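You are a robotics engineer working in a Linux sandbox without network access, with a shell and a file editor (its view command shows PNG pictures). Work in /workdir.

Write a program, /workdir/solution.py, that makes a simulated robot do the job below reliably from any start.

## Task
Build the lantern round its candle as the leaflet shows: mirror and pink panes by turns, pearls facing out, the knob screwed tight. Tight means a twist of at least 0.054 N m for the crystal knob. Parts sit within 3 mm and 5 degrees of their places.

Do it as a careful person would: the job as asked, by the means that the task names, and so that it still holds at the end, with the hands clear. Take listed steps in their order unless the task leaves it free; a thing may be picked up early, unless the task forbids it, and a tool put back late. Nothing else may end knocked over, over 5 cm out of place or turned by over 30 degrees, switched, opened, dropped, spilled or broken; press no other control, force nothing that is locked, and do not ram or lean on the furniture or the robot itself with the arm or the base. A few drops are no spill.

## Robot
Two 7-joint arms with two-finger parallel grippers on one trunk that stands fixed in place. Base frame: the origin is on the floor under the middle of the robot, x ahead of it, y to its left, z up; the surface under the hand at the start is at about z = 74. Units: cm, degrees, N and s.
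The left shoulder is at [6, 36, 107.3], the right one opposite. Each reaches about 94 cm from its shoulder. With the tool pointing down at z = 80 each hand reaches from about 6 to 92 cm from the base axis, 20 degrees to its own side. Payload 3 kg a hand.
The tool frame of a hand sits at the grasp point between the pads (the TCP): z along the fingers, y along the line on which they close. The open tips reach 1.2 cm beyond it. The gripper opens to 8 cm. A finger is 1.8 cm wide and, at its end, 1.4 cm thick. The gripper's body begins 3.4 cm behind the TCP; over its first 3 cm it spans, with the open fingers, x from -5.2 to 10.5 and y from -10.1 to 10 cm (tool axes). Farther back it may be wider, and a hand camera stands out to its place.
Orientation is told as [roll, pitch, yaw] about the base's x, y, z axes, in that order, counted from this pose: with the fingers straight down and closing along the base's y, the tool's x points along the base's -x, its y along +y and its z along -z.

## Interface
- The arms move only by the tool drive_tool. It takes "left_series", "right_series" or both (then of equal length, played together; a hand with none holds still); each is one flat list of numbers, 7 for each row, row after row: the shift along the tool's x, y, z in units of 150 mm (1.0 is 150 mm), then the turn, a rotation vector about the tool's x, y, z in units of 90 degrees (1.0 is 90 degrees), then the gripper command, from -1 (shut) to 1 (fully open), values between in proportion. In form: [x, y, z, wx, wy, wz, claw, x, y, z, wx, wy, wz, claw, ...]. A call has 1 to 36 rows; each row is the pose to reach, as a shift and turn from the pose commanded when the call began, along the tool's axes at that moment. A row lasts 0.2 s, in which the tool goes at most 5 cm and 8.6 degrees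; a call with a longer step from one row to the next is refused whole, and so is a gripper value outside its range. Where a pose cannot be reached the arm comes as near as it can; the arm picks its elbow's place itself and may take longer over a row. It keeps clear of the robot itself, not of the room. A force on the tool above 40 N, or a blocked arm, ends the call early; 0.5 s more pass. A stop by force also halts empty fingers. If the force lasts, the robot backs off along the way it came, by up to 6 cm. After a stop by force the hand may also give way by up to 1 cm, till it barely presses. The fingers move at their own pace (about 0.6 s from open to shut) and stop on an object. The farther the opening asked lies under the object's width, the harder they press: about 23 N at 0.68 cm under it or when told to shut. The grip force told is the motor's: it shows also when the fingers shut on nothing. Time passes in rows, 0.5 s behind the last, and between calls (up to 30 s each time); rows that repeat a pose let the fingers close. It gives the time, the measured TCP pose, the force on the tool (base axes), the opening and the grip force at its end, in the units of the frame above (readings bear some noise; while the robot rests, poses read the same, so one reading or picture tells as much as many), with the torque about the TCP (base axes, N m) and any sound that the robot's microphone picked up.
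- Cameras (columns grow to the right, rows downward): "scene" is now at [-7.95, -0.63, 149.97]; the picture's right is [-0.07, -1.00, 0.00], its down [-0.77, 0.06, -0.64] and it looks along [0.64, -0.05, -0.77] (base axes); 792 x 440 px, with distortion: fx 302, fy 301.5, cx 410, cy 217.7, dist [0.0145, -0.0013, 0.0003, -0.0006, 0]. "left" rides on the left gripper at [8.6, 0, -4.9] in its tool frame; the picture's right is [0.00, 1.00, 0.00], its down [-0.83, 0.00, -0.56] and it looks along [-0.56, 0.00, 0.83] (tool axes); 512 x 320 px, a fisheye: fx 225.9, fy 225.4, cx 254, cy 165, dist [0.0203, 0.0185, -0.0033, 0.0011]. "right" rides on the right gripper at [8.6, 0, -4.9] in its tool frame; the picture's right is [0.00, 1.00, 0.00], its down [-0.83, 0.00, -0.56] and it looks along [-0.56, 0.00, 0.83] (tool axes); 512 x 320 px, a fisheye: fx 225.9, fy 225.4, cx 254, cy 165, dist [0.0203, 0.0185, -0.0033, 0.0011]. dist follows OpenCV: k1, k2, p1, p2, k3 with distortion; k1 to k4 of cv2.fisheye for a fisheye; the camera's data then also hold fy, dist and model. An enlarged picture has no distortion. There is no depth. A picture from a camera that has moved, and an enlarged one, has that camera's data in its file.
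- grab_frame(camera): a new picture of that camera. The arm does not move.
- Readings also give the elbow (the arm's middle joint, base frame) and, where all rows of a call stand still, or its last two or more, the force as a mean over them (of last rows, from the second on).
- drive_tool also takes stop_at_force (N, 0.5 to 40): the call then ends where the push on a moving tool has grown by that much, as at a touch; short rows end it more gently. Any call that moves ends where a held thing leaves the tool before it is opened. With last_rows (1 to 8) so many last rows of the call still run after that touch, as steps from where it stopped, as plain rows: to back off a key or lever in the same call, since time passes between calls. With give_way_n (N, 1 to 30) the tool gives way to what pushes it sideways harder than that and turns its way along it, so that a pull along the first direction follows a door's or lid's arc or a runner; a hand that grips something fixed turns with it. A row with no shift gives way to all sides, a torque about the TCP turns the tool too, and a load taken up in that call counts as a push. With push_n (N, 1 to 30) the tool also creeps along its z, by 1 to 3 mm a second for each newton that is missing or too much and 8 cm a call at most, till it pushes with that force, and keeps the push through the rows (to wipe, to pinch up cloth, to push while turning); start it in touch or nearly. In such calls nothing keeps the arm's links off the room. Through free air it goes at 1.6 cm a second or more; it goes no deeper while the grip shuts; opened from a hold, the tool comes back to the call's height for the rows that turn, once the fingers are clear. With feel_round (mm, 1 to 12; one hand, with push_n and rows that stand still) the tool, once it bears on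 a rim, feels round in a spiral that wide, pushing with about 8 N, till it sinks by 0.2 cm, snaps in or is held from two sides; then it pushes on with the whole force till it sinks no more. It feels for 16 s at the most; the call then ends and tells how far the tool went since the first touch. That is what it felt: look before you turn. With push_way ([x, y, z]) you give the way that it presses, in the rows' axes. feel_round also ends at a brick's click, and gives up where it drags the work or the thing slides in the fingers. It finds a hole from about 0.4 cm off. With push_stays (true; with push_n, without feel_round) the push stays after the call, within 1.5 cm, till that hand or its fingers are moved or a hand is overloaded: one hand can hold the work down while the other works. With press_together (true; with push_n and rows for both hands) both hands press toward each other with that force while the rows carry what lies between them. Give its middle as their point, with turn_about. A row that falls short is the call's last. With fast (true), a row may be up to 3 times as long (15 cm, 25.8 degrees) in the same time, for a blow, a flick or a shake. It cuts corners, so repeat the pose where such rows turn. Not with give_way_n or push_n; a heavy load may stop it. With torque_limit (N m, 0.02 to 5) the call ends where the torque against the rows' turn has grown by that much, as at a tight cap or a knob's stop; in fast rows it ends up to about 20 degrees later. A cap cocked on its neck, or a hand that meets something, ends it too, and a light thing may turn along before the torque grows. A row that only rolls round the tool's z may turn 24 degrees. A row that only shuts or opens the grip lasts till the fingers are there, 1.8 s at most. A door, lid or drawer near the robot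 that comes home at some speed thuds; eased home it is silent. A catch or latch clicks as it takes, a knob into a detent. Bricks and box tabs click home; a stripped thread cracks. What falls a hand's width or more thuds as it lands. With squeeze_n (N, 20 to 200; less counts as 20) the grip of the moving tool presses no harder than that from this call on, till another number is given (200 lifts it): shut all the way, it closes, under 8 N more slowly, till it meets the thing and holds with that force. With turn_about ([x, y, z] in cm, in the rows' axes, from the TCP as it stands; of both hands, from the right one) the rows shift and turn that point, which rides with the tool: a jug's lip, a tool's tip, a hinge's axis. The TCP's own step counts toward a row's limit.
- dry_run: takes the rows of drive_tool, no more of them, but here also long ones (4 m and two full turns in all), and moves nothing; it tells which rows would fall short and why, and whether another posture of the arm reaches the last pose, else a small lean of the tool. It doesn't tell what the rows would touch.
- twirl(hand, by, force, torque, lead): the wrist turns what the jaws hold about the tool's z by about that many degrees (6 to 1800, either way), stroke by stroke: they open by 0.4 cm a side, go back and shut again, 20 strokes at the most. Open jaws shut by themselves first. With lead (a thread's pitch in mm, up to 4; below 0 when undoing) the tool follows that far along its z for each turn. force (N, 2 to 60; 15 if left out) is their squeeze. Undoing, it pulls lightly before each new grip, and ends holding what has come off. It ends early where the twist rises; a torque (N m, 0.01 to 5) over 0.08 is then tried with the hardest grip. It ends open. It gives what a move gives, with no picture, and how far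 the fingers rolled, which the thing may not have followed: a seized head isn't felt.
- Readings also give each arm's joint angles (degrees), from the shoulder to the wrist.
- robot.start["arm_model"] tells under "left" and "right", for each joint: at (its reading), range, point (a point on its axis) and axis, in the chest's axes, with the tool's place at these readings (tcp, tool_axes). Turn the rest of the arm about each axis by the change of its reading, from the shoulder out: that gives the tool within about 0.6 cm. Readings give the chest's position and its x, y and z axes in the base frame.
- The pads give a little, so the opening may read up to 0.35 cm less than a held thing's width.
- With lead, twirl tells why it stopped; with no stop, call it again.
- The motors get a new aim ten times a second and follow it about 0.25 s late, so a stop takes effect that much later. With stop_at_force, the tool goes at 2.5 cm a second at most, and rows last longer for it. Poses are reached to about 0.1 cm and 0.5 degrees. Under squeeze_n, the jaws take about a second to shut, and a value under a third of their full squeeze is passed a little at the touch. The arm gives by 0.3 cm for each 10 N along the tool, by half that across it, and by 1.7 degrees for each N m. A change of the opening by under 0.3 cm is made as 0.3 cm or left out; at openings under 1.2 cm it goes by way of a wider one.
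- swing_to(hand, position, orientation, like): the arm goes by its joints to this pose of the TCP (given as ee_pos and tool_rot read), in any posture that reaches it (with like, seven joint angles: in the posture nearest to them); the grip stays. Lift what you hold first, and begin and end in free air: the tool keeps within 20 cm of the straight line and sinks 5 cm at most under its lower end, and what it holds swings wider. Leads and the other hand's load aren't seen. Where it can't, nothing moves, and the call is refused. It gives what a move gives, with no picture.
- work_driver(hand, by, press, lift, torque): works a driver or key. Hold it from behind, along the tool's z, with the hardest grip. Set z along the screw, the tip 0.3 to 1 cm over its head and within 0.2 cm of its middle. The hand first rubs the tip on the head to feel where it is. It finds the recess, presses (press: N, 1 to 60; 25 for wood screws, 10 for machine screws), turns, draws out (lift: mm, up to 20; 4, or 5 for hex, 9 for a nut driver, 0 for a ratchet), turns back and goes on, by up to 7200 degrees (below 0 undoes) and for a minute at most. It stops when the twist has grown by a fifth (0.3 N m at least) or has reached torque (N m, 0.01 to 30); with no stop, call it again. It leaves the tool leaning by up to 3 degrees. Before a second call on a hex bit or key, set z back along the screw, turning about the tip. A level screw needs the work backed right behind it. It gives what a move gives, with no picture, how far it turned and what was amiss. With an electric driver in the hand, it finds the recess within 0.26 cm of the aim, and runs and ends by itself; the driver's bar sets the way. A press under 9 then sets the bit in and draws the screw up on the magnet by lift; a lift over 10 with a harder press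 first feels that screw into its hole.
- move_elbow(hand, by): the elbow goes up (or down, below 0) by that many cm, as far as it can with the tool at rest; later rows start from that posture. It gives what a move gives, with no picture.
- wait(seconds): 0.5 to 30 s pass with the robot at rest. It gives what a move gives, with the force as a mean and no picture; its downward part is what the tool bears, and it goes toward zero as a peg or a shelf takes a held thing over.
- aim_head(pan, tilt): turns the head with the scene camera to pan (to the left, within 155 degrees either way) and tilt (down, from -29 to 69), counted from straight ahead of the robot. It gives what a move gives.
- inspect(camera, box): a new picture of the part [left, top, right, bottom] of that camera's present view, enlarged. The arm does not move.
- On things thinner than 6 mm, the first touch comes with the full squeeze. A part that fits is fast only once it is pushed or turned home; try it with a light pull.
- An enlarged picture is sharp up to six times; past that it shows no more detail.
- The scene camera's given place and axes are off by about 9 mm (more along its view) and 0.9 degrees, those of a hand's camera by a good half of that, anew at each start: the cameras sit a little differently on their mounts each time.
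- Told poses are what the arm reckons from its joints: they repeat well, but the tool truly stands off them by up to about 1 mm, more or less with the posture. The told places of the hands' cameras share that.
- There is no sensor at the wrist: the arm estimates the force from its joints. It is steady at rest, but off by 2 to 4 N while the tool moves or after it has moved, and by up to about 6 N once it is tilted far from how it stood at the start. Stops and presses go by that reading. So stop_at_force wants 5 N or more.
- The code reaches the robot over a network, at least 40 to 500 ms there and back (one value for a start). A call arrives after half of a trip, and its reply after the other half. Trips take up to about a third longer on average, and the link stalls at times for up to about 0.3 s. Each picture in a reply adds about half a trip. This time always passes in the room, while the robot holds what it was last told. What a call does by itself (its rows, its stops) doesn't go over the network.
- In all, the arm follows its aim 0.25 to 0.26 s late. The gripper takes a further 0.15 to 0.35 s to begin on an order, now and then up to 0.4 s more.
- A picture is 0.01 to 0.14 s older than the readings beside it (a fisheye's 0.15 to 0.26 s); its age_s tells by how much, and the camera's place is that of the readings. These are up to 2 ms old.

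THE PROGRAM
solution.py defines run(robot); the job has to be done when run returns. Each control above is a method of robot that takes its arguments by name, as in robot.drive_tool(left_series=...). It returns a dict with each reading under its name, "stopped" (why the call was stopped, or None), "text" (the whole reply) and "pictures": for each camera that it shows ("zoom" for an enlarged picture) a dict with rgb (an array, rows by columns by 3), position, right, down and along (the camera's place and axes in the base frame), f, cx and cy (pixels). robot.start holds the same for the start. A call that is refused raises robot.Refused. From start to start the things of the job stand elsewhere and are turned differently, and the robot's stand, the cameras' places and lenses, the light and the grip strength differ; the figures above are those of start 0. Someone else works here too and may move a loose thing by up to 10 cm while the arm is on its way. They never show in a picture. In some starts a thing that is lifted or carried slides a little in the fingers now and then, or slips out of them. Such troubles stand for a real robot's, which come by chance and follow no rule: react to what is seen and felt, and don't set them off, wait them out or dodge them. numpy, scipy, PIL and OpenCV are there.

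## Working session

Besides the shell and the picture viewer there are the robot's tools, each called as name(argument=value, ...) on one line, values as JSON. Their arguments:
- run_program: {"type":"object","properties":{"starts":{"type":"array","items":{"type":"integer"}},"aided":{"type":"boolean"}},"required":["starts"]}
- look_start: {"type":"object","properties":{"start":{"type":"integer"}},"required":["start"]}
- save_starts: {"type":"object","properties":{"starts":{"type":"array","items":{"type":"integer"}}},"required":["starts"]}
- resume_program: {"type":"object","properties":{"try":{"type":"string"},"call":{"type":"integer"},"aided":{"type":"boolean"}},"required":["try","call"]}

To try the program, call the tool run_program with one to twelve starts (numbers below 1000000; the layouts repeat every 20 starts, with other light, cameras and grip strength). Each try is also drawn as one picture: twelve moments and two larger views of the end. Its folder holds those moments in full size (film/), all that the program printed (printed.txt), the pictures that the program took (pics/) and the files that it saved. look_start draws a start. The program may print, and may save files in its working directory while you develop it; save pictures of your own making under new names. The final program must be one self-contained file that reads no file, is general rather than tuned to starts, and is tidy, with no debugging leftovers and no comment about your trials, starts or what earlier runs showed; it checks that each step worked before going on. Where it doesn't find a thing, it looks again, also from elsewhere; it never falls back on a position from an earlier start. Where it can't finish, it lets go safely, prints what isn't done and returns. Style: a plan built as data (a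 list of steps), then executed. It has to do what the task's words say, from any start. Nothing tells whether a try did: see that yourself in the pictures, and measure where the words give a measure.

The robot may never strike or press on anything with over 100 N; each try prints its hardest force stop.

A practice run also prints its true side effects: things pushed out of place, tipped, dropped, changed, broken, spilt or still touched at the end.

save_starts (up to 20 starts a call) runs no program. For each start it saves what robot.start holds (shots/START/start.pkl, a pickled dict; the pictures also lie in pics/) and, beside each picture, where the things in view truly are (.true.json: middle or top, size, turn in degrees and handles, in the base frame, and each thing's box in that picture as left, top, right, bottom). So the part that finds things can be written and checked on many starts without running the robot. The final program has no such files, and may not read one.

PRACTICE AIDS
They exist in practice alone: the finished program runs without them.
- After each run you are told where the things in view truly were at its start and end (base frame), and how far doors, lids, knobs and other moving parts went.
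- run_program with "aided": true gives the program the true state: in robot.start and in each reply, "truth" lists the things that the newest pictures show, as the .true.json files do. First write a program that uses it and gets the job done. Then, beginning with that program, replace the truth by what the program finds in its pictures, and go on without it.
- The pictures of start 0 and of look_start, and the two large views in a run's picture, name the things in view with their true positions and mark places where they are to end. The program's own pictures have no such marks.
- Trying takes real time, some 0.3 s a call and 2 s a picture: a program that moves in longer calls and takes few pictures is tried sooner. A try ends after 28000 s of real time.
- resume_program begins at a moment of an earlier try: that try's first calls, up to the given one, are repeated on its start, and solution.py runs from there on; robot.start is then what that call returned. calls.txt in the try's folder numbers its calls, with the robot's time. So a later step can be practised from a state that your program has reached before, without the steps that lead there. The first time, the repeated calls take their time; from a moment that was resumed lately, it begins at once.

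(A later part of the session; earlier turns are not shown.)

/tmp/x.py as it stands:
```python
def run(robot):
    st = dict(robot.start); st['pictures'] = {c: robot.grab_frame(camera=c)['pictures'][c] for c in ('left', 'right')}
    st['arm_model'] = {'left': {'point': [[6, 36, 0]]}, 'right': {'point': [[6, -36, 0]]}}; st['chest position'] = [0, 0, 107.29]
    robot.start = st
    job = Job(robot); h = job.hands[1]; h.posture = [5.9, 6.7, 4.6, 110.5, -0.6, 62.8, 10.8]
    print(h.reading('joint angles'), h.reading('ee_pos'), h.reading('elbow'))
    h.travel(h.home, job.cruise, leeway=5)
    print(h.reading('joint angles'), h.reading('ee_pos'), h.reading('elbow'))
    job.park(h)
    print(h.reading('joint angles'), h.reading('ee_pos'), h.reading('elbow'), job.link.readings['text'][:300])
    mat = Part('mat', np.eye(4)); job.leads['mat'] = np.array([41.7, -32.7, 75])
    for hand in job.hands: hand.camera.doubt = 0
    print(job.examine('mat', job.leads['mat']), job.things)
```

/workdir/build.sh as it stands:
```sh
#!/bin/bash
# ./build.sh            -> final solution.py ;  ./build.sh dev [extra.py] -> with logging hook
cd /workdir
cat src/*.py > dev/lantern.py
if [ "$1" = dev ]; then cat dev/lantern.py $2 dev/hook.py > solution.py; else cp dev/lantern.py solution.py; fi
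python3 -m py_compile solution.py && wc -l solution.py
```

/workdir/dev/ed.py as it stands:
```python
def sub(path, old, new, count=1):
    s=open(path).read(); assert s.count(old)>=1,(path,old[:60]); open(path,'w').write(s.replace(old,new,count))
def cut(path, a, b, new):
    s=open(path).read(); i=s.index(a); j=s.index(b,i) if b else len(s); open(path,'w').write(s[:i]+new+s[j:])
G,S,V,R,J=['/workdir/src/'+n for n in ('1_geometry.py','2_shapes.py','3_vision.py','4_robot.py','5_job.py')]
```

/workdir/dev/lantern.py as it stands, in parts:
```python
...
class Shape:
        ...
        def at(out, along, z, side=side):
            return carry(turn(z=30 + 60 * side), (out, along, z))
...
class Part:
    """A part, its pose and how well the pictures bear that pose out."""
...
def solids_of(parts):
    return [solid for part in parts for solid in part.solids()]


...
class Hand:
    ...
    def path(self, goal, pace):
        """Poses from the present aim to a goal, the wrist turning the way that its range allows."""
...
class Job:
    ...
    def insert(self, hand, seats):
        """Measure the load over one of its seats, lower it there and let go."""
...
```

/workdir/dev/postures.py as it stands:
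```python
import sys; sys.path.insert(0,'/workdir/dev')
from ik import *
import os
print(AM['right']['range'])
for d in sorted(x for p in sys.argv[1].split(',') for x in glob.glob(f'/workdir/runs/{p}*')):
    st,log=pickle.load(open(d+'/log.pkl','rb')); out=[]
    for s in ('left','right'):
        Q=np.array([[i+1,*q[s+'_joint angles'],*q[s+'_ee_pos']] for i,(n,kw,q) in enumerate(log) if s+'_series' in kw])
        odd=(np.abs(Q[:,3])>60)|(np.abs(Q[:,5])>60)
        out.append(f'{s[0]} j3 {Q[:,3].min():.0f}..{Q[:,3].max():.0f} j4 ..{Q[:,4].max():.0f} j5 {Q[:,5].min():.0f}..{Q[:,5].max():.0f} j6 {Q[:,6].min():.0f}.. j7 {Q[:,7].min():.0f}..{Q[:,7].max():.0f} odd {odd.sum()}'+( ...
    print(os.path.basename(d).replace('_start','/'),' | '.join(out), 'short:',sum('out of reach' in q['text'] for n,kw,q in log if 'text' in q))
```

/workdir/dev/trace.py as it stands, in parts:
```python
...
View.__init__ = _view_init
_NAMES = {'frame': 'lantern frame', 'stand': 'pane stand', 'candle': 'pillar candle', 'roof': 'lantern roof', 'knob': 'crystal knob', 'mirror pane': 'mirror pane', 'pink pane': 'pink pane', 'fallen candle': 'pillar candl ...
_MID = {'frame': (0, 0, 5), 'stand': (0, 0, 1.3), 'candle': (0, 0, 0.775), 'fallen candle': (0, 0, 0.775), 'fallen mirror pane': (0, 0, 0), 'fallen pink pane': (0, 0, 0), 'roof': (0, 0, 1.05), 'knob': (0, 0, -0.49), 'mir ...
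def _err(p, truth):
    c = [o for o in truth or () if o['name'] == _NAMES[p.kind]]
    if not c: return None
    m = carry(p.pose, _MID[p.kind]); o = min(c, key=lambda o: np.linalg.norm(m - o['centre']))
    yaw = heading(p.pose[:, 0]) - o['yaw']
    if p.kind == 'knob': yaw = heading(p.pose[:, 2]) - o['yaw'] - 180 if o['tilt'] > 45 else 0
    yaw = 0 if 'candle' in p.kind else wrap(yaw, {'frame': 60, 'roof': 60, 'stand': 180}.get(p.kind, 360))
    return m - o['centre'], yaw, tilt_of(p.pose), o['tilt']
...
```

```bash
cd /workdir && cat runs/025_start112/out.txt | cut -c1-400
```

```text
[-123.3, 49.4, 133.8, 154.8, -32.7, 73.9, 42.7] [37.96, -31.9, 102.97] [-0.19, -56.21, 132.18]
[-132.7, 57.2, 124.3, 142.4, -44.3, 81.8, 16.4] [42.02, -50.06, 108.05] [-5.3, -58.32, 128.32]
[-21.7, -28.9, 0.3, 146.0, 0.3, 62.9, -21.8] [42.03, -50.08, 108.05] [-1.41, -32.98, 139.01] time_s: 711.3
left_ee_pos: [47.54, 8.7, 106.08]
left_tool_rot: [0.0, -25.9, -75.1]
left_contact_force: [-0.5, -0.1, 1.5]
left_moment: [0.16, 0.14, 0.1]
left_opening: 8.01
left_finger_force: 0.2
left_joint angles: [33.3, -15.0, -3.3, 142.5, 29.2, 37.2, -66.1]
left_elbow: [6.08, 36.5, 139.99]
right_ee
   [11] scan 1.5s: mat 0.54@50,-37 0.45@50,-37 0.31@48,-37
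Traceback (most recent call last):
  File "solution.py", line 1797, in run
    _run(PROXY)
    ~~~~^^^^^^^
  File "solution.py", line 1767, in run
    print(job.examine('mat', job.leads['mat']), job.things)
          ~~~~~~~~~~~^^^^^^^^^^^^^^^^^^^^^^^^^
  File "solution.py", line 1187, in examine
    part = identify(views, kind, (*pose[:2, 3], self.level), solids_of(known))
  File "solution.py", line 1745, in g
    else: text = ' | '.join(_say(p) for p in (r if isinstance(r, list) else [r]))
                 ~~~~~~~~~~^^^^^^^^^^^^^^^^^^^^^^^^^^^^^^^^^^^^^^^^^^^^^^^^^^^^^^
  File "solution.py", line 1745, in <genexpr>
    else: text = ' | '.join(_say(p) for p in (r if isinstance(r, list) else [r]))
                            ~~~~^^^
  File "solution.py", line 1732, in _say
    e = _err(p, PROXY.truth)
  File "solution.py", line 1722, in _err
    c = [o for o in truth or () if o['name'] == _NAMES[p.kind]]
                                                ~~~~~~^^^^^^^^
KeyError: 'mat'
```

```bash
cd /workdir && cat dev/cheat.py; grep -n "name\b\|names\|_NAMES\|swing\|def " dev/mock.py | head -50
```

```text
_read_slot = read_slot
def read_slot(views, stand, slot):
    _read_slot(views, stand, slot)
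    at = carry(stand.pose, (*slot, 5.9))
    for o in PROXY.truth:
        if o['name'] in ('mirror pane', 'pink pane') and np.linalg.norm(o['centre'] - at) < 1.5:
            return Part(o['name'], shift(*slot, 5.9) @ turn(z=0 if abs(wrap(o['yaw'] - heading(stand.pose[:, 0]))) < 90 else 180))
8:    def __init__(s,k,events=()):
11:        T=json.load(open(glob.glob(f'/workdir/shots/{k}/pics/*scene*.true.json')[0])); T={o['name']:o for o in T['things']}
23:    def truth(s):
26:            out.append(dict(name=S._NAMES[p.kind],centre=carry(p.pose,S._MID[p.kind]),tilt=round(tilt_of(p.pose)),yaw=heading(p.pose[:,2])+180 if tilt_of(p.pose)>45 else heading(p.pose[:,0])))
28:    def reply(s,stopped=None):
36:    def rest(s,p):
41:    def settle(s,p):
44:    def drive_tool(s,stop_at_force=None,torque_limit=None,**kw):
77:    def wait(s,seconds): return s.reply()
78:    def aim_head(s,pan,tilt): return s.reply()
79:    def swing_to(s,hand,position,orientation,like=None):
83:    def grab_frame(s,camera): return dict(stopped=None,text='',pictures={camera:s.st['pictures'][camera]})
84:    def twirl(s,hand,by,force,torque,lead):
87:    def inspect(s,camera,box):
```

```bash
cd /workdir && sed -i "s/_NAMES = {'frame'/_NAMES = {'mat': 'roof stand', 'frame'/; s/_MID = {'frame'/_MID = {'mat': (0, 0, 0.9), 'frame'/; s/'stand': 180}/'stand': 180, 'mat': 180}/" dev/trace.py && sed -n 8,27p dev/mock.py | cut -c1-220; sed -n 36,43p dev/mock.py | cut -c1-200;  sed -n 87,120p dev/mock.py | cut -c1-220
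```

```text
    def __init__(s,k,events=()):
        st=pickle.load(open(f'/workdir/shots/{k}/start.pkl','rb')); s.st=st; s.events=dict(events); s.grips=0
        import json,glob
        T=json.load(open(glob.glob(f'/workdir/shots/{k}/pics/*scene*.true.json')[0])); T={o['name']:o for o in T['things']}
        at=lambda n,z:shift(*T[n]['centre'][:2],z)@turn(z=T[n]['yaw'])
        s.parts=[Part('frame',at('lantern frame',74)),Part('stand',at('pane stand',74)),Part('candle',at('pillar candle',78.575)),Part('roof',at('lantern roof',77.8))]
        s.parts.append(Part('knob',at('crystal knob',76.3)@turn(z=180)@turn(y=80) if T['crystal knob']['tilt']>45 else at('crystal knob',77.35)))
        for x,y in STAND_SLOTS: s.parts.append(Part('mirror pane' if x<0 else 'pink pane',s.parts[1].pose@shift(x,y,5.9)))
        s.tool={};s.mount={};s.open={};s.held={};s.err={}
        rng=np.random.default_rng(k); s.rng=rng
        for h in ('left','right'):
            p=shift(*st[h+'_ee_pos']); p[:3,:3]=Rotation.from_euler('xyz',st[h+'_tool_rot'],degrees=True).as_matrix(); s.tool[h]=p@FINGERS_DOWN
            s.mount[h]=between(s.tool[h],camera_pose(st['pictures'][h])); s.open[h]=8.; s.held[h]=None; s.err[h]=nudge(rng.normal(size=6)*.35)
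        s.err['scene']=nudge(rng.normal(size=6)*.5); s.turned=0
        s.start=dict(st,truth=s.truth())
    def truth(s):
        out=[]
        for p in s.parts:
            out.append(dict(name=S._NAMES[p.kind],centre=carry(p.pose,S._MID[p.kind]),tilt=round(tilt_of(p.pose)),yaw=heading(p.pose[:,2])+180 if tilt_of(p.pose)>45 else heading(p.pose[:,0])))
        return out
    def rest(s,p):
        F=s.parts[0]; d=span(p.place,F.place)
        if d<7: return 74+{'candle':4.775,'roof':12,'knob':18.95}.get(p.kind,6.5)
        if tilt_of(p.pose)>45 and p.kind!='knob': return 77.25 if p.kind=='candle' else 74.16
        return {'candle':78.575,'roof':77.8,'knob':77.35 if tilt_of(p.pose)<45 else 76.3}.get(p.kind,79.9)
    def settle(s,p):
        if p.kind=='knob' and tilt_of(p.pose)<20: p.pose=shift(*p.place)
        p.pose=placed(p.pose,[*p.place[:2],min(p.place[2],s.rest(p))])
    def inspect(s,camera,box):
        L=s.st['pictures'][camera]; told=camera_pose(L) if camera=='scene' else s.tool[camera]@s.mount[camera]
        px=np.array([(x,y) for x in (box[0],box[2]) for y in (box[1],box[3])],float); u=(px-[L['cx'],L['cy']])/L['f']
        if camera!='scene': r=np.linalg.norm(u,axis=1,keepdims=True); u=u/r*np.tan(np.minimum(r,1.2))
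        W=792 if camera=='scene' else 512; lo,hi=u.min(0),u.max(0); f=W/(hi-lo).max(); size=np.ceil((hi-lo)*f).astype(int)
        pic=dict(rgb=np.zeros((size[1],size[0],3),np.uint8),position=place_of(told),right=told[:3,0],down=told[:3,1],along=told[:3,2],f=f,cx=-lo[0]*f,cy=-lo[1]*f)
        cam=Camera(camera,L); cam.error=s.err[camera]; v=View.__new__(View); S._vi(v,pic,cam,[x for h in s.tool for x in carry_solids(s.tool[h],[block(*b) for b in (*PALM,*finger_boxes(s.open[h]))])])
        im=np.full((size[1],size[0]),120.,np.float32); yy,xx=np.mgrid[-4:5,-4:5]
        for p in s.parts:
            rows,pts,nor=v.outline(SHAPES['fallen candle'] if p.kind=='candle' else p.shape,p.pose,solids_of(q for q in s.parts if q is not p))
            for a,n,c in zip(v.pixels(pts),nor,rows[:,6]):
                i=a.round().astype(int)
                if (i>4).all() and (i<size-5).all():
                    dx,dy=xx+i[0]-a[0],yy+i[1]-a[1]; d=dx*n[0]+dy*n[1]; t=dx*n[1]-dy*n[0]
                    im[i[1]-4:i[1]+5,i[0]-4:i[0]+5]+=(c or 1)*25*np.tanh(d*1.5)*np.exp(-(d/3.5)**2-(t/3.5)**2)
        pic['rgb']=np.clip(im[...,None]+s.rng.normal(size=(*im.shape,3)),0,255).astype(np.uint8)
        return dict(stopped=None,text='',pictures={'zoom':pic},truth=s.truth())
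if __name__=='__main__':
    os.makedirs('/tmp/mock'+sys.argv[1],exist_ok=True); os.chdir('/tmp/mock'+sys.argv[1])
    m=Mock(int(sys.argv[1]),[(int(e.split(':')[0]),e.split(':')[1]) for e in sys.argv[2:]]); S.run(m)
    for p in m.parts[2:]: print(p.kind,six_of(between(m.parts[0].pose,p.pose)))
```

```bash
cd /workdir && python3 - <<'EOF'
import sys; sys.path.insert(0,'dev')
from ed import *
sub('dev/mock.py',"        s.tool={};s.mount={}","        s.mat=Part('mat',at('roof stand',74))\n        s.tool={};s.mount={}")
sub('dev/mock.py',"        for p in s.parts:\n            rows,pts","        for p in [*s.parts,s.mat]:\n            rows,pts")
sub('dev/mock.py',"solids_of(q for q in s.parts if q is not p)","solids_of(q for q in s.parts if q is not p)")
EOF
cat dev/trace.py dev/cheat.py > /tmp/x.py; ./build.sh dev /tmp/x.py; (timeout 500 python3 dev/mock.py 12 > /dev/null 2>&1 &  timeout 500 python3 dev/mock.py 7 > /dev/null 2>&1; wait); for k in 12 7; do grep -v '^   \[' /tmp/mock$k/out.txt | grep -v '^Done' | head; sed -n '/Done: put the roof/,$p' /tmp/mock$k/out.txt | grep -v feel | head -22 | cut -c1-150; done
```

```text
1795 solution.py
candle [   0.     -0.      4.78   -0.02    0.02 -150.99]
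roof [  0.    -0.    12.     0.     0.   119.99]
knob [  0.    -0.    18.35   0.     0.   -57.  ]
mirror pane [  -0.      4.8     6.5     0.02    0.   -179.99]
pink pane [  -4.16    2.4     6.5     0.      0.01 -119.99]
mirror pane [ -4.16  -2.4    6.5   -0.01  -0.01 -60.  ]
pink pane [  4.16   2.41   6.5   -0.    -0.01 120.02]
mirror pane [ 4.16 -2.4   6.5   0.01 -0.02 59.99]
pink pane [-0.   -4.8   6.5   0.01 -0.03  0.01]
Done: put the roof on
   [336] scan 2.3s: knob 0.64@47,-42 0.53@47,-42 0.24@48,-41
   [342] identify 0.9s: knob 1.00/161 err 0.00 -0.00 0.00 yaw -0.0 tilt 80.0/80
   [348] scan 1.4s: mat 0.73@50,-37 0.65@50,-37 0.41@48,-37
   [354] identify 1.0s: mat 0.97/380 at [ 50.6 -37.1  74. ]
   [358] home_in 0.2s: knob 1.00/81 err 0.00 -0.00 0.00 yaw -0.1 tilt 80.0/80
   [375] scan 2.2s: knob 0.59@58,-41 0.59@58,-41 0.57@58,-41
   [381] identify 0.9s: knob 1.00/162 err 0.00 -0.00 0.00 yaw 0.0 tilt 80.0/80
   [385] home_in 0.2s: knob 1.00/57 err -0.00 -0.00 0.00 yaw -0.0 tilt 80.0/80
   [402] scan 2.1s: knob 0.65@58,-41 0.62@58,-41 0.59@58,-41
   [408] identify 0.8s: knob 1.00/134 err 0.00 -0.00 0.00 yaw 0.0 tilt 0.0/0
   [412] home_in 0.2s: knob 1.00/86 err -0.00 -0.00 0.00 yaw 0.0 tilt 0.0/0
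   [425] fit_pair 0.8s: roof 1.00/448 err 0.00 0.00 0.00 yaw 0.0 tilt 0.0/0 | knob 0.99/166 err 0.00 0.00 0.00 yaw 0.0 tilt 0.0/0
   [436] fit_pair 0.8s: roof 1.00/402 err 0.00 0.00 0.00 yaw -0.0 tilt 0.0/0 | knob 1.00/230 err 0.00 0.00 0.00 yaw 0.0 tilt 0.0/0
Done: set the knob on the stud
   [443] fit_pair 0.8s: roof 1.00/423 err 0.00 0.00 0.00 yaw -0.0 tilt 0.0/0 | knob 1.00/252 err 0.00 0.00 0.00 yaw 0.0 tilt 0.0/0
   [454] fit_pair 0.8s: roof 1.00/418 err 0.00 0.00 0.00 yaw -0.0 tilt 0.0/0 | knob 1.00/253 err 0.00 0.00 0.00 yaw 0.0 tilt 0.0/0
   [465] fit_pair 0.8s: roof 1.00/416 err 0.00 0.00 0.00 yaw -0.0 tilt 0.0/0 | knob 0.99/251 err -0.00 -0.00 0.00 yaw 0.0 tilt 0.0/0
   [467] stopped: the twist at the wrist rose to the torque asked for
   [476] fit_pair 0.8s: roof 1.00/416 err 0.00 0.00 0.00 yaw -0.0 tilt 0.0/0 | knob 0.92/249 err -0.00 0.00 0.00 yaw 0.0 tilt 0.0/0
   [479] stopped: the torque grew by the amount asked
Done: screw the knob tight
candle [ -0.    -0.     4.78   0.02  -0.01 136.  ]
roof [ -0.    -0.    12.     0.    -0.01 179.99]
knob [   0.     -0.     18.35   -0.     -0.   -117.  ]
mirror pane [  4.16   2.4    6.5    0.04  -0.03 119.99]
pink pane [  0.     4.8    6.5   -0.    -0.   179.98]
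mirror pane [  -4.16    2.4     6.5    -0.01    0.01 -119.99]
pink pane [ 4.16 -2.4   6.5  -0.01 -0.02 60.01]
mirror pane [ 0.   -4.8   6.5  -0.01  0.03 -0.03]
pink pane [ -4.16  -2.4    6.5   -0.01   0.01 -60.  ]
Done: put the roof on
   [339] scan 1.8s: knob 0.57@41,-24 0.56@41,-24 0.20@40,-23
   [345] identify 0.9s: knob 1.00/171 err -0.00 -0.00 -0.00 yaw 0.0 tilt 80.0/80
   [351] scan 1.4s: mat 0.70@44,-22 0.67@44,-22 0.64@45,-22
   [357] identify 0.9s: mat 1.00/340 at [ 44.  -22.2  74. ]
   [361] home_in 0.2s: knob 1.00/85 err 0.00 -0.00 -0.00 yaw -0.1 tilt 80.0/80
   [378] scan 2.0s: knob 0.58@52,-26 0.58@52,-26 0.57@52,-26
   [384] identify 0.8s: knob 1.00/163 err 0.00 -0.00 -0.00 yaw 0.0 tilt 80.0/80
   [388] home_in 0.2s: knob 1.00/63 err 0.00 0.00 -0.00 yaw -0.0 tilt 80.0/80
   [405] scan 2.0s: knob 0.67@52,-26 0.63@52,-26 0.61@52,-26
   [411] identify 0.8s: knob 1.00/130 err 0.00 0.00 -0.01 yaw 0.0 tilt 0.0/0
   [415] home_in 0.2s: knob 1.00/84 err 0.00 0.01 -0.01 yaw 0.0 tilt 0.0/0
   [428] fit_pair 0.8s: roof 1.00/465 err -0.00 -0.00 -0.00 yaw -0.0 tilt 0.0/0 | knob 0.88/186 err -0.00 -0.00 -0.00 yaw 0.0 tilt 0.0/0
   [439] fit_pair 0.8s: roof 1.00/437 err 0.00 -0.00 -0.00 yaw -0.0 tilt 0.0/0 | knob 1.00/220 err -0.00 -0.00 -0.00 yaw 0.0 tilt 0.0/0
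Done: set the knob on the stud
   [446] fit_pair 0.8s: roof 1.00/441 err -0.00 -0.00 -0.00 yaw -0.0 tilt 0.0/0 | knob 1.00/242 err -0.00 -0.00 -0.00 yaw 0.0 tilt 0.0/0
   [457] fit_pair 0.7s: roof 1.00/432 err -0.00 -0.00 -0.00 yaw -0.0 tilt 0.0/0 | knob 1.00/240 err -0.00 -0.00 -0.00 yaw 0.0 tilt 0.0/0
   [468] fit_pair 0.8s: roof 1.00/432 err -0.00 -0.00 -0.00 yaw -0.0 tilt 0.0/0 | knob 1.00/241 err -0.00 -0.00 -0.00 yaw 0.0 tilt 0.0/0
   [470] stopped: the twist at the wrist rose to the torque asked for
   [479] fit_pair 0.8s: roof 0.99/430 err -0.00 -0.00 -0.00 yaw -0.0 tilt 0.0/0 | knob 1.00/241 err -0.00 -0.00 -0.00 yaw 0.0 tilt 0.0/0
   [482] stopped: the torque grew by the amount asked
Done: screw the knob tight
```

```bash
cd /workdir; awk 'length>120 {print FILENAME": "FNR}' src/*.py; ./build.sh dev dev/trace.py
```

```text
1788 solution.py
```

run_program(starts=[120,121,122,123,126,127,128,132,135,137,138,139], aided=true)

```text
start 120: the program ran to its end; ended at 866 s after 489 calls; force stops 0; side effects: none; picture: runs/026_start120/film.png
truly, at the start (base frame, cm): lantern frame middle [57.9, -9.0, 79.0], turned -22.0 degrees; pillar candle middle [43.4, -28.9, 79.3], turned -86.0 degrees; mirror pane middle [53.5, 18.3, 79.9], turned -112.0 degrees; pink pane middle [50.5, 10.9, 79.9], turned -112.0 degrees; mirror pane middle [48.0, 20.6, 79.9], turned -112.0 degrees; pink pane middle [44.9, 13.2, 79.9], turned -112.0 degrees; mirror pane middle [42.4, 22.9, 79.9], turned -112.0 degrees; pink pane middle [39.4, 15.5, 79.9], turned -112.0 degrees; lantern roof middle [57.1, -26.7, 78.8], turned -14.0 degrees; crystal knob middle [43.5, -40.8, 76.2], turned 44.0 degrees; pane stand middle [46.6, 16.8, 75.3], turned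 -112.0 degrees; roof stand middle [51.2, -32.3, 74.9], turned -86.0 degrees; lantern leaflet middle [85.4, 15.9, 87.3], turned -77.0 degrees
truly, at the end (base frame, cm): lantern frame middle [57.9, -9.0, 79.0], turned -23.0 degrees; mirror pane middle [62.9, -8.4, 80.5], turned 97.0 degrees; pink pane middle [60.9, -13.0, 80.5], turned 38.0 degrees; mirror pane middle [55.9, -13.6, 80.5], turned -23.0 degrees; pink pane middle [59.8, -4.4, 80.5], turned 157.0 degrees; mirror pane middle [54.9, -5.0, 80.5], turned -143.0 degrees; pink pane middle [52.9, -9.6, 80.5], turned -82.0 degrees; lantern roof middle [57.9, -9.0, 87.0], turned 36.0 degrees; crystal knob middle [57.9, -9.0, 91.9], turned 53.0 degrees; roof stand middle [51.2, -32.3, 74.9], turned -86.0 degrees

start 121: the program ran to its end; ended at 914 s after 507 calls; force stops 0; side effects: none; picture: runs/026_start121/film.png
truly, at the start (base frame, cm): lantern frame middle [61.2, -2.4, 79.0], turned 3.0 degrees; pillar candle middle [50.3, -23.0, 79.3], turned -91.0 degrees; mirror pane middle [60.1, 21.5, 79.9], turned -95.0 degrees; pink pane middle [59.4, 13.5, 79.9], turned -95.0 degrees; mirror pane middle [54.1, 22.0, 79.9], turned -95.0 degrees; pink pane middle [53.4, 14.0, 79.9], turned -95.0 degrees; mirror pane middle [48.1, 22.5, 79.9], turned -95.0 degrees; pink pane middle [47.4, 14.5, 79.9], turned -95.0 degrees; lantern roof middle [61.2, -20.5, 78.8], turned -96.0 degrees; crystal knob middle [48.8, -32.4, 76.2], turned -64.0 degrees; roof stand middle [57.8, -27.1, 74.9], turned -91.0 degrees; pane stand middle [53.9, 18.0, 75.3], turned -95.0 degrees
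truly, at the end (base frame, cm): lantern frame middle [61.2, -2.4, 79.0], turned 3.0 degrees; pillar candle middle [61.2, -2.5, 79.5], turned -87.0 degrees; mirror pane middle [65.4, 0.3, 80.5], turned 123.0 degrees; pink pane middle [65.6, -4.7, 80.5], turned 63.0 degrees; mirror pane middle [61.4, -7.4, 80.5], turned 3.0 degrees; pink pane middle [60.9, 2.5, 80.5], turned -177.0 degrees; mirror pane middle [56.7, -0.2, 80.5], turned -117.0 degrees; pink pane middle [57.0, -5.1, 80.5], turned -57.0 degrees; lantern roof middle [61.1, -2.4, 87.0], turned -118.0 degrees; crystal knob middle [61.1, -2.4, 91.9], turned 63.0 degrees; roof stand middle [57.8, -27.1, 74.9], turned -91.0 degrees

start 122: the program ran to its end; ended at 842 s after 492 calls; force stops 0; side effects: none; picture: runs/026_start122/film.png
truly, at the start (base frame, cm): lantern frame middle [48.9, -9.6, 79.0], turned 160.0 degrees; pillar candle middle [43.1, -39.5, 79.3], turned -74.0 degrees; mirror pane middle [51.8, 15.6, 79.9], turned -92.0 degrees; pink pane middle [51.5, 7.6, 79.9], turned -92.0 degrees; mirror pane middle [45.8, 15.9, 79.9], turned -92.0 degrees; pink pane middle [45.5, 7.9, 79.9], turned -92.0 degrees; mirror pane middle [39.8, 16.1, 79.9], turned -92.0 degrees; pink pane middle [39.6, 8.1, 79.9], turned -92.0 degrees; lantern roof middle [56.9, -35.9, 78.8], turned 2.0 degrees; crystal knob middle [46.8, -44.5, 76.2], turned -163.0 degrees; pane stand middle [45.9, 11.9, 75.3], turned -92.0 degrees; roof stand middle [51.4, -41.3, 74.9], turned -74.0 degrees
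truly, at the end (base frame, cm): lantern frame middle [48.8, -9.7, 79.0], turned 160.0 degrees; pillar candle middle [48.9, -9.7, 79.5], turned -20.0 degrees; mirror pane middle [53.8, -8.8, 80.5], turned 100.0 degrees; pink pane middle [52.0, -13.5, 80.5], turned 39.0 degrees; mirror pane middle [47.1, -14.3, 80.5], turned -20.0 degrees; pink pane middle [50.6, -5.0, 80.5], turned 160.0 degrees; mirror pane middle [45.7, -5.8, 80.5], turned -141.0 degrees; pink pane middle [43.9, -10.4, 80.5], turned -81.0 degrees; lantern roof middle [48.8, -9.7, 87.0], turned 38.0 degrees; crystal knob middle [48.8, -9.7, 91.9], turned 62.0 degrees; roof stand middle [51.4, -41.3, 74.9], turned -74.0 degrees

start 123: the program ran to its end; ended at 960 s after 569 calls; force stops 0; side effects: none; picture: runs/026_start123/film.png
truly, at the start (base frame, cm): lantern frame middle [59.0, 2.7, 79.0], turned -115.0 degrees; pillar candle middle [52.8, -19.4, 79.3], turned -7.0 degrees; mirror pane middle [62.9, 32.6, 79.9], turned -78.0 degrees; pink pane middle [64.5, 24.7, 79.9], turned -78.0 degrees; mirror pane middle [57.0, 31.3, 79.9], turned -78.0 degrees; pink pane middle [58.7, 23.5, 79.9], turned -78.0 degrees; mirror pane middle [51.1, 30.1, 79.9], turned -78.0 degrees; pink pane middle [52.8, 22.2, 79.9], turned -78.0 degrees; lantern roof middle [65.3, -18.7, 78.8], turned -29.0 degrees; crystal knob middle [48.7, -28.1, 76.2], turned -45.0 degrees; roof stand middle [57.8, -22.6, 74.9], turned -92.0 degrees; pane stand middle [58.0, 27.4, 75.3], turned -78.0 degrees
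truly, at the end (base frame, cm): lantern frame middle [59.0, 2.7, 79.0], turned -115.0 degrees; pillar candle middle [59.0, 2.7, 79.5], turned -2.0 degrees; mirror pane middle [63.1, 5.7, 80.5], turned 125.0 degrees; pink pane middle [63.6, 0.7, 80.5], turned 66.0 degrees; mirror pane middle [59.5, -2.3, 80.5], turned 6.0 degrees; pink pane middle [58.5, 7.7, 80.5], turned -175.0 degrees; mirror pane middle [54.5, 4.8, 80.5], turned -114.0 degrees; pink pane middle [55.0, -0.2, 80.5], turned -55.0 degrees; lantern roof middle [59.0, 2.7, 87.0], turned -54.0 degrees; crystal knob middle [59.0, 2.7, 91.9], turned 88.0 degrees; pane stand middle [58.0, 27.5, 75.3], turned -78.0 degrees

start 126: the program ran to its end; ended at 1678 s after 994 calls; force stops 0; side effects: none; picture: runs/026_start126/film.png
truly, at the start (base frame, cm): lantern frame middle [67.7, 7.7, 79.0], turned -136.0 degrees; pillar candle middle [52.7, -12.1, 79.3], turned -92.0 degrees; mirror pane middle [63.2, 38.3, 79.9], turned -91.0 degrees; pink pane middle [63.0, 30.3, 79.9], turned -91.0 degrees; mirror pane middle [57.2, 38.4, 79.9], turned -91.0 degrees; pink pane middle [57.0, 30.4, 79.9], turned -91.0 degrees; mirror pane middle [51.2, 38.5, 79.9], turned -91.0 degrees; pink pane middle [51.0, 30.5, 79.9], turned -91.0 degrees; lantern roof middle [67.1, -13.3, 78.8], turned 141.0 degrees; crystal knob middle [52.3, -18.5, 76.2], turned -19.0 degrees; pane stand middle [57.3, 34.4, 75.3], turned -91.0 degrees; roof stand middle [60.1, -16.4, 74.9], turned -92.0 degrees
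truly, at the end (base frame, cm): lantern frame middle [67.7, 7.7, 79.0], turned -136.0 degrees; pillar candle middle [67.7, 7.7, 79.5], turned -63.0 degrees; mirror pane middle [72.6, 8.9, 80.5], turned 104.0 degrees; pink pane middle [71.2, 4.1, 80.5], turned 44.0 degrees; mirror pane middle [66.4, 2.9, 80.5], turned -16.0 degrees; pink pane middle [69.1, 12.5, 80.5], turned 164.0 degrees; mirror pane middle [64.3, 11.3, 80.5], turned -136.0 degrees; pink pane middle [62.9, 6.4, 80.5], turned -76.0 degrees; lantern roof middle [67.7, 7.7, 87.0], turned 164.0 degrees; crystal knob middle [62.2, -20.3, 76.9], turned -117.0 degrees; pane stand middle [57.2, 34.4, 75.3], turned -91.0 degrees

start 127: the program ran to its end; ended at 967 s after 506 calls; force stops 0; side effects: none; picture: runs/026_start127/film.png
truly, at the start (base frame, cm): lantern frame middle [51.3, 1.3, 79.0], turned 117.0 degrees; pillar candle middle [36.5, -18.3, 79.3], turned -89.0 degrees; mirror pane middle [48.5, 28.4, 79.9], turned -109.0 degrees; pink pane middle [45.9, 20.9, 79.9], turned -109.0 degrees; mirror pane middle [42.8, 30.4, 79.9], turned -109.0 degrees; pink pane middle [40.2, 22.8, 79.9], turned -109.0 degrees; mirror pane middle [37.1, 32.4, 79.9], turned -109.0 degrees; pink pane middle [34.5, 24.8, 79.9], turned -109.0 degrees; lantern roof middle [53.1, -17.0, 78.7], turned -15.0 degrees; crystal knob middle [40.8, -24.0, 76.2], turned 173.0 degrees; pane stand middle [41.7, 26.6, 75.3], turned -109.0 degrees; lantern leaflet middle [78.7, 20.9, 87.3], turned -88.0 degrees; roof stand middle [44.0, -22.2, 74.9], turned -89.0 degrees
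truly, at the end (base frame, cm): lantern frame middle [51.3, 1.3, 79.0], turned 117.0 degrees; pillar candle middle [51.4, 1.3, 79.5], turned -107.0 degrees; mirror pane middle [55.8, 3.5, 80.5], turned 116.0 degrees; pink pane middle [55.5, -1.4, 80.5], turned 56.0 degrees; mirror pane middle [51.0, -3.7, 80.5], turned -4.0 degrees; pink pane middle [51.7, 6.3, 80.5], turned 177.0 degrees; mirror pane middle [47.2, 4.1, 80.5], turned -124.0 degrees; pink pane middle [46.9, -0.9, 80.5], turned -63.0 degrees; lantern roof middle [51.3, 1.3, 87.0], turned -65.0 degrees; crystal knob middle [51.3, 1.3, 91.9], turned 67.0 degrees; pane stand middle [41.7, 26.5, 75.3], turned -109.0 degrees; roof stand middle [44.0, -22.2, 74.9], turned -89.0 degrees

start 128: the program ran to its end; ended at 1003 s after 541 calls; force stops 0; side effects: none; picture: runs/026_start128/film.png
truly, at the start (base frame, cm): lantern frame middle [58.3, -8.0, 79.0], turned 108.0 degrees; pillar candle middle [50.8, -28.7, 79.3], turned -86.0 degrees; mirror pane middle [63.5, 15.4, 79.9], turned -98.0 degrees; pink pane middle [62.3, 7.4, 79.9], turned -98.0 degrees; mirror pane middle [57.5, 16.2, 79.9], turned -98.0 degrees; pink pane middle [56.4, 8.3, 79.9], turned -98.0 degrees; mirror pane middle [51.6, 17.0, 79.9], turned -98.0 degrees; pink pane middle [50.5, 9.1, 79.9], turned -98.0 degrees; lantern roof middle [65.1, -38.3, 78.8], turned -37.0 degrees; crystal knob middle [52.3, -39.8, 76.2], turned 170.0 degrees; roof stand middle [58.6, -32.2, 74.9], turned -86.0 degrees; pane stand middle [57.1, 12.2, 75.3], turned -98.0 degrees; lantern leaflet middle [89.8, 12.5, 87.3], turned -78.0 degrees
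truly, at the end (base frame, cm): lantern frame middle [58.3, -8.1, 79.0], turned 108.0 degrees; pillar candle middle [58.3, -8.1, 79.5], turned -97.0 degrees; mirror pane middle [63.1, -6.5, 80.5], turned 108.0 degrees; pink pane middle [62.1, -11.4, 80.5], turned 48.0 degrees; mirror pane middle [57.2, -13.0, 80.5], turned -12.0 degrees; pink pane middle [59.3, -3.1, 80.5], turned 168.0 degrees; mirror pane middle [54.6, -4.7, 80.5], turned -132.0 degrees; pink pane middle [53.5, -9.6, 80.5], turned -72.0 degrees; lantern roof middle [58.4, -8.1, 87.0], turned -12.0 degrees; crystal knob middle [58.4, -8.1, 91.9], turned 75.0 degrees; roof stand middle [58.6, -32.2, 74.9], turned -86.0 degrees

start 132: the program ran to its end; ended at 930 s after 488 calls; force stops 0; side effects: none; picture: runs/026_start132/film.png
truly, at the start (base frame, cm): lantern frame middle [54.3, -16.0, 79.0], turned 57.0 degrees; pillar candle middle [41.7, -32.7, 79.3], turned -106.0 degrees; mirror pane middle [54.1, 13.5, 79.9], turned -90.0 degrees; pink pane middle [54.0, 5.5, 79.9], turned -90.0 degrees; mirror pane middle [48.1, 13.5, 79.9], turned -90.0 degrees; pink pane middle [48.0, 5.5, 79.9], turned -90.0 degrees; mirror pane middle [42.1, 13.5, 79.9], turned -90.0 degrees; pink pane middle [42.0, 5.5, 79.9], turned -90.0 degrees; lantern roof middle [57.1, -45.6, 78.8], turned -179.0 degrees; crystal knob middle [46.8, -41.6, 76.2], turned 27.0 degrees; lantern leaflet middle [78.9, 18.3, 87.3], turned -79.0 degrees; roof stand middle [50.6, -37.1, 74.9], turned -87.0 degrees; pane stand middle [48.3, 9.5, 75.3], turned -90.0 degrees
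truly, at the end (base frame, cm): lantern frame middle [54.3, -16.1, 79.0], turned 57.0 degrees; mirror pane middle [58.8, -13.8, 80.5], turned 118.0 degrees; pink pane middle [58.5, -18.8, 80.5], turned 57.0 degrees; mirror pane middle [54.1, -21.1, 80.5], turned -3.0 degrees; pink pane middle [54.6, -11.0, 80.5], turned 177.0 degrees; mirror pane middle [50.1, -13.3, 80.5], turned -123.0 degrees; pink pane middle [49.9, -18.4, 80.5], turned -63.0 degrees; lantern roof middle [54.3, -16.1, 87.0], turned -124.0 degrees; crystal knob middle [54.3, -16.1, 91.9], turned 83.0 degrees; roof stand middle [50.6, -37.1, 74.9], turned -87.0 degrees

start 135: the program ran to its end; ended at 981 s after 524 calls; force stops 0; side effects: none; picture: runs/026_start135/film.png
truly, at the start (base frame, cm): lantern frame middle [50.4, -3.0, 79.0], turned -57.0 degrees; pillar candle middle [43.9, -21.5, 79.3], turned -84.0 degrees; mirror pane middle [56.6, 24.1, 79.9], turned -115.0 degrees; pink pane middle [53.3, 16.8, 79.9], turned -115.0 degrees; mirror pane middle [51.1, 26.6, 79.9], turned -115.0 degrees; pink pane middle [47.8, 19.3, 79.9], turned -115.0 degrees; mirror pane middle [45.7, 29.1, 79.9], turned -115.0 degrees; pink pane middle [42.3, 21.8, 79.9], turned -115.0 degrees; lantern roof middle [55.7, -30.0, 78.8], turned -99.0 degrees; crystal knob middle [44.3, -32.4, 76.2], turned 73.0 degrees; roof stand middle [50.8, -29.2, 74.9], turned -99.0 degrees; pane stand middle [49.6, 22.9, 75.3], turned -115.0 degrees; lantern leaflet middle [80.0, 30.1, 87.3], turned -85.0 degrees
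truly, at the end (base frame, cm): lantern frame middle [50.4, -3.0, 79.0], turned -57.0 degrees; pillar candle middle [50.3, -3.1, 79.5], turned -79.0 degrees; mirror pane middle [54.6, -0.3, 80.5], turned 123.0 degrees; pink pane middle [54.8, -5.2, 80.5], turned 63.0 degrees; mirror pane middle [50.6, -8.0, 80.5], turned 3.0 degrees; pink pane middle [50.1, 2.0, 80.5], turned -177.0 degrees; mirror pane middle [45.9, -0.8, 80.5], turned -117.0 degrees; pink pane middle [46.2, -5.7, 80.5], turned -57.0 degrees; lantern roof middle [50.3, -3.0, 87.0], turned -117.0 degrees; crystal knob middle [50.3, -3.0, 91.9], turned 104.0 degrees; roof stand middle [50.7, -29.2, 74.9], turned -100.0 degrees; pane stand middle [49.7, 22.9, 75.3], turned -115.0 degrees

start 137: the program ran to its end; ended at 901 s after 506 calls; force stops 0; side effects: none; picture: runs/026_start137/film.png
truly, at the start (base frame, cm): lantern frame middle [55.2, -3.4, 79.0], turned -174.0 degrees; pillar candle middle [47.2, -24.9, 79.3], turned -82.0 degrees; mirror pane middle [60.4, 22.3, 79.9], turned -104.0 degrees; pink pane middle [58.5, 14.5, 79.9], turned -104.0 degrees; mirror pane middle [54.6, 23.7, 79.9], turned -104.0 degrees; pink pane middle [52.6, 16.0, 79.9], turned -104.0 degrees; mirror pane middle [48.7, 25.2, 79.9], turned -104.0 degrees; pink pane middle [46.8, 17.4, 79.9], turned -104.0 degrees; lantern roof middle [62.6, -19.0, 78.6], turned 105.0 degrees; crystal knob middle [50.8, -32.4, 76.2], turned -177.0 degrees; roof stand middle [55.2, -27.9, 74.9], turned -82.0 degrees; pane stand middle [53.8, 19.8, 75.3], turned -104.0 degrees; lantern leaflet middle [85.3, 31.2, 87.3], turned -105.0 degrees
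truly, at the end (base frame, cm): lantern frame middle [55.2, -3.4, 79.0], turned -174.0 degrees; pillar candle middle [55.2, -3.4, 79.5], turned -77.0 degrees; mirror pane middle [59.2, -0.5, 80.5], turned 126.0 degrees; pink pane middle [59.8, -5.4, 80.5], turned 66.0 degrees; mirror pane middle [55.6, -8.3, 80.5], turned 6.0 degrees; pink pane middle [54.7, 1.6, 80.5], turned -174.0 degrees; mirror pane middle [50.6, -1.3, 80.5], turned -114.0 degrees; pink pane middle [51.1, -6.3, 80.5], turned -54.0 degrees; lantern roof middle [55.1, -3.4, 87.0], turned 65.0 degrees; crystal knob middle [55.1, -3.4, 91.9], turned 50.0 degrees; roof stand middle [55.2, -27.9, 74.9], turned -82.0 degrees

start 138: the program ran to its end; ended at 872 s after 511 calls; force stops 0; side effects: none; picture: runs/026_start138/film.png
truly, at the start (base frame, cm): lantern frame middle [61.7, -2.4, 79.0], turned 68.0 degrees; pillar candle middle [50.5, -22.1, 79.3], turned -80.0 degrees; mirror pane middle [63.3, 26.0, 79.9], turned -96.0 degrees; pink pane middle [62.5, 18.0, 79.9], turned -96.0 degrees; mirror pane middle [57.3, 26.6, 79.9], turned -96.0 degrees; pink pane middle [56.5, 18.6, 79.9], turned -96.0 degrees; mirror pane middle [51.3, 27.2, 79.9], turned -96.0 degrees; pink pane middle [50.5, 19.2, 79.9], turned -96.0 degrees; lantern roof middle [66.7, -28.0, 78.8], turned -108.0 degrees; crystal knob middle [53.6, -31.3, 76.2], turned -142.0 degrees; pane stand middle [57.1, 22.6, 75.3], turned -96.0 degrees; roof stand middle [58.6, -24.8, 74.9], turned -80.0 degrees; lantern leaflet middle [88.7, 26.3, 87.3], turned -93.0 degrees
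truly, at the end (base frame, cm): lantern frame middle [61.7, -2.4, 79.0], turned 68.0 degrees; pillar candle middle [61.7, -2.4, 79.5], turned -73.0 degrees; mirror pane middle [65.6, 0.6, 80.5], turned 128.0 degrees; pink pane middle [66.3, -4.3, 80.5], turned 68.0 degrees; mirror pane middle [62.4, -7.3, 80.5], turned 7.0 degrees; pink pane middle [61.0, 2.6, 80.5], turned -172.0 degrees; mirror pane middle [57.0, -0.5, 80.5], turned -112.0 degrees; pink pane middle [57.7, -5.5, 80.5], turned -52.0 degrees; lantern roof middle [61.7, -2.4, 87.0], turned -114.0 degrees; crystal knob middle [61.7, -2.4, 91.9], turned 31.0 degrees

start 139: the program ran to its end; ended at 891 s after 506 calls; force stops 0; side effects: none; picture: runs/026_start139/film.png
truly, at the start (base frame, cm): lantern frame middle [65.2, 7.9, 79.0], turned -48.0 degrees; pillar candle middle [53.4, -20.5, 79.3], turned 172.0 degrees; mirror pane middle [65.3, 33.7, 79.9], turned -78.0 degrees; pink pane middle [66.9, 25.9, 79.9], turned -78.0 degrees; mirror pane middle [59.4, 32.5, 79.9], turned -78.0 degrees; pink pane middle [61.0, 24.7, 79.9], turned -78.0 degrees; mirror pane middle [53.5, 31.3, 79.9], turned -78.0 degrees; pink pane middle [55.1, 23.5, 79.9], turned -78.0 degrees; lantern roof middle [68.3, -17.0, 78.7], turned 90.0 degrees; crystal knob middle [52.7, -27.8, 76.2], turned -88.0 degrees; pane stand middle [60.4, 28.6, 75.3], turned -78.0 degrees; roof stand middle [60.2, -24.0, 74.9], turned -75.0 degrees
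truly, at the end (base frame, cm): lantern frame middle [65.2, 7.9, 79.0], turned -48.0 degrees; pillar candle middle [65.2, 7.9, 79.5], turned -175.0 degrees; mirror pane middle [68.9, 11.3, 80.5], turned 132.0 degrees; pink pane middle [69.9, 6.5, 80.5], turned 72.0 degrees; mirror pane middle [66.3, 3.1, 80.5], turned 13.0 degrees; pink pane middle [64.2, 12.8, 80.5], turned -168.0 degrees; mirror pane middle [60.4, 9.5, 80.5], turned -107.0 degrees; pink pane middle [61.5, 4.5, 80.5], turned -48.0 degrees; lantern roof middle [65.2, 8.0, 87.0], turned 71.0 degrees; crystal knob middle [65.2, 8.0, 91.9], turned 82.0 degrees; pane stand middle [60.4, 28.6, 75.3], turned -78.0 degrees
```

```bash
cd /workdir; for d in runs/026*; do echo "== $d $(grep -h 'identify.* mat' $d/out.txt | sed 's/.*s: //' | tr '\n' ' ')"; grep -v '^   \[' $d/out.txt | grep -v '^Done' | cut -c1-200; done; python3 dev/postures.py 026 | cut -c1-170
```

```text
== runs/026_start120 mat 0.99/321 err -0.03 -0.00 -0.08 yaw 0.1 tilt 0.0/0 
== runs/026_start121 mat 0.96/340 err -0.08 0.11 -0.02 yaw 0.6 tilt 0.0/0 
== runs/026_start122 mat 0.91/352 err -0.17 -0.06 -0.01 yaw -0.7 tilt 0.0/0 
== runs/026_start123 mat 0.91/340 err 0.07 0.03 -0.09 yaw -0.3 tilt 0.0/0 mat 0.97/340 err 0.10 0.04 -0.07 yaw -0.3 tilt 0.0/0 
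  set the knob on the stud: the knob is no longer where it was
== runs/026_start126 mat 0.94/340 err -0.06 -0.11 0.09 yaw -0.4 tilt 0.0/0 mat 1.00/340 err -0.07 -0.12 0.09 yaw -0.4 tilt 0.0/0 
  set the knob on the stud: the knob is no longer where it was
  set the knob on the stud: the knob is nowhere to be seen
  set the knob on the stud: the knob is nowhere to be seen
  set the knob on the stud: the knob does not hang in the fingers as it should
  set the knob on the stud: the knob does not hang in the fingers as it should
  set the knob on the stud: the knob does not hang in the fingers as it should
  set the knob on the stud: the knob does not hang in the fingers as it should
Not done: set the knob on the stud; screw the knob tight; take the hands away
== runs/026_start127 mat 0.97/340 err -0.06 0.17 -0.01 yaw 0.2 tilt 0.0/0 
== runs/026_start128 mat 0.97/331 err -0.02 -0.09 0.09 yaw 0.4 tilt 0.0/0 
  slide a mirror pane into side 5: the mirror pane is not held as it should be
== runs/026_start132 mat 0.99/380 err 0.04 -0.10 -0.03 yaw -0.2 tilt 0.0/0 
== runs/026_start135 mat 0.91/340 err -0.03 0.03 -0.05 yaw -0.4 tilt 0.0/0 
  stand the candle in the ring: the candle is no longer where it was
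== runs/026_start137 mat 0.97/340 err -0.19 -0.05 -0.04 yaw -0.4 tilt 0.0/0 
== runs/026_start138 mat 0.98/340 err -0.08 0.10 0.05 yaw -0.5 tilt 0.0/0 
  set the knob on the stud: the right hand did not get to [ 68. -25.  80.]: it is out of reach
  the right hand did not get to [ 68. -25.  80.]: it is out of reach
== runs/026_start139 mat 0.99/340 err 0.09 0.09 -0.04 yaw -0.3 tilt 0.0/0 
[[-164.0, 164.0], [-99.0, 99.0], [-164.0, 164.0], [6.0, 174.0], [-164.0, 164.0], [-33.0, 179.0], [-209.0, 119.0]]
026/120 l j3 -11..44 j4 ..158 j5 -36..37 j6 18.. j7 -165..95 odd 0 | r j3 -73..21 j4 ..160 j5 -29..71 j6 6.. j7 -124..119 odd 10@398 short: 0
026/121 l j3 -10..42 j4 ..154 j5 -32..36 j6 22.. j7 -151..101 odd 0 | r j3 -14..38 j4 ..157 j5 -31..30 j6 4.. j7 -115..103 odd 0 short: 0
026/122 l j3 -15..46 j4 ..158 j5 -32..38 j6 18.. j7 -150..117 odd 0 | r j3 -137..42 j4 ..161 j5 -53..69 j6 10.. j7 -208..119 odd 28@400 short: 0
026/123 l j3 -22..32 j4 ..155 j5 -32..33 j6 23.. j7 -149..104 odd 0 | r j3 -25..33 j4 ..158 j5 -30..33 j6 2.. j7 -114..119 odd 0 short: 0
026/126 l j3 -16..46 j4 ..158 j5 -30..40 j6 22.. j7 -169..84 odd 0 | r j3 -33..131 j4 ..158 j5 -34..46 j6 23.. j7 -114..66 odd 31@692 short: 0
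026/127 l j3 -14..59 j4 ..172 j5 -36..39 j6 14.. j7 -173..100 odd 0 | r j3 -154..28 j4 ..165 j5 -82..49 j6 -12.. j7 -177..100 odd 51@389 short: 0
026/128 l j3 -16..37 j4 ..147 j5 -31..35 j6 25.. j7 -148..101 odd 0 | r j3 -63..29 j4 ..154 j5 -29..70 j6 15.. j7 -176..119 odd 8@436 short: 0
026/132 l j3 -13..48 j4 ..154 j5 -38..40 j6 20.. j7 -185..105 odd 0 | r j3 -79..35 j4 ..164 j5 -27..77 j6 9.. j7 -131..119 odd 18@394 short: 0
026/135 l j3 -12..42 j4 ..158 j5 -28..31 j6 18.. j7 -173..91 odd 0 | r j3 -132..32 j4 ..159 j5 -58..79 j6 7.. j7 -123..98 odd 40@422 short: 0
026/137 l j3 -11..45 j4 ..155 j5 -33..37 j6 22.. j7 -158..102 odd 0 | r j3 -132..31 j4 ..157 j5 -59..80 j6 13.. j7 -183..100 odd 42@403 short: 0
026/138 l j3 -16..36 j4 ..152 j5 -33..35 j6 23.. j7 -156..101 odd 0 | r j3 -140..34 j4 ..151 j5 -107..31 j6 13.. j7 -209..102 odd 72@371 short: 7
026/139 l j3 -20..37 j4 ..148 j5 -32..32 j6 25.. j7 -148..102 odd 0 | r j3 -15..38 j4 ..146 j5 -33..33 j6 3.. j7 -108..112 odd 0 short: 0
```

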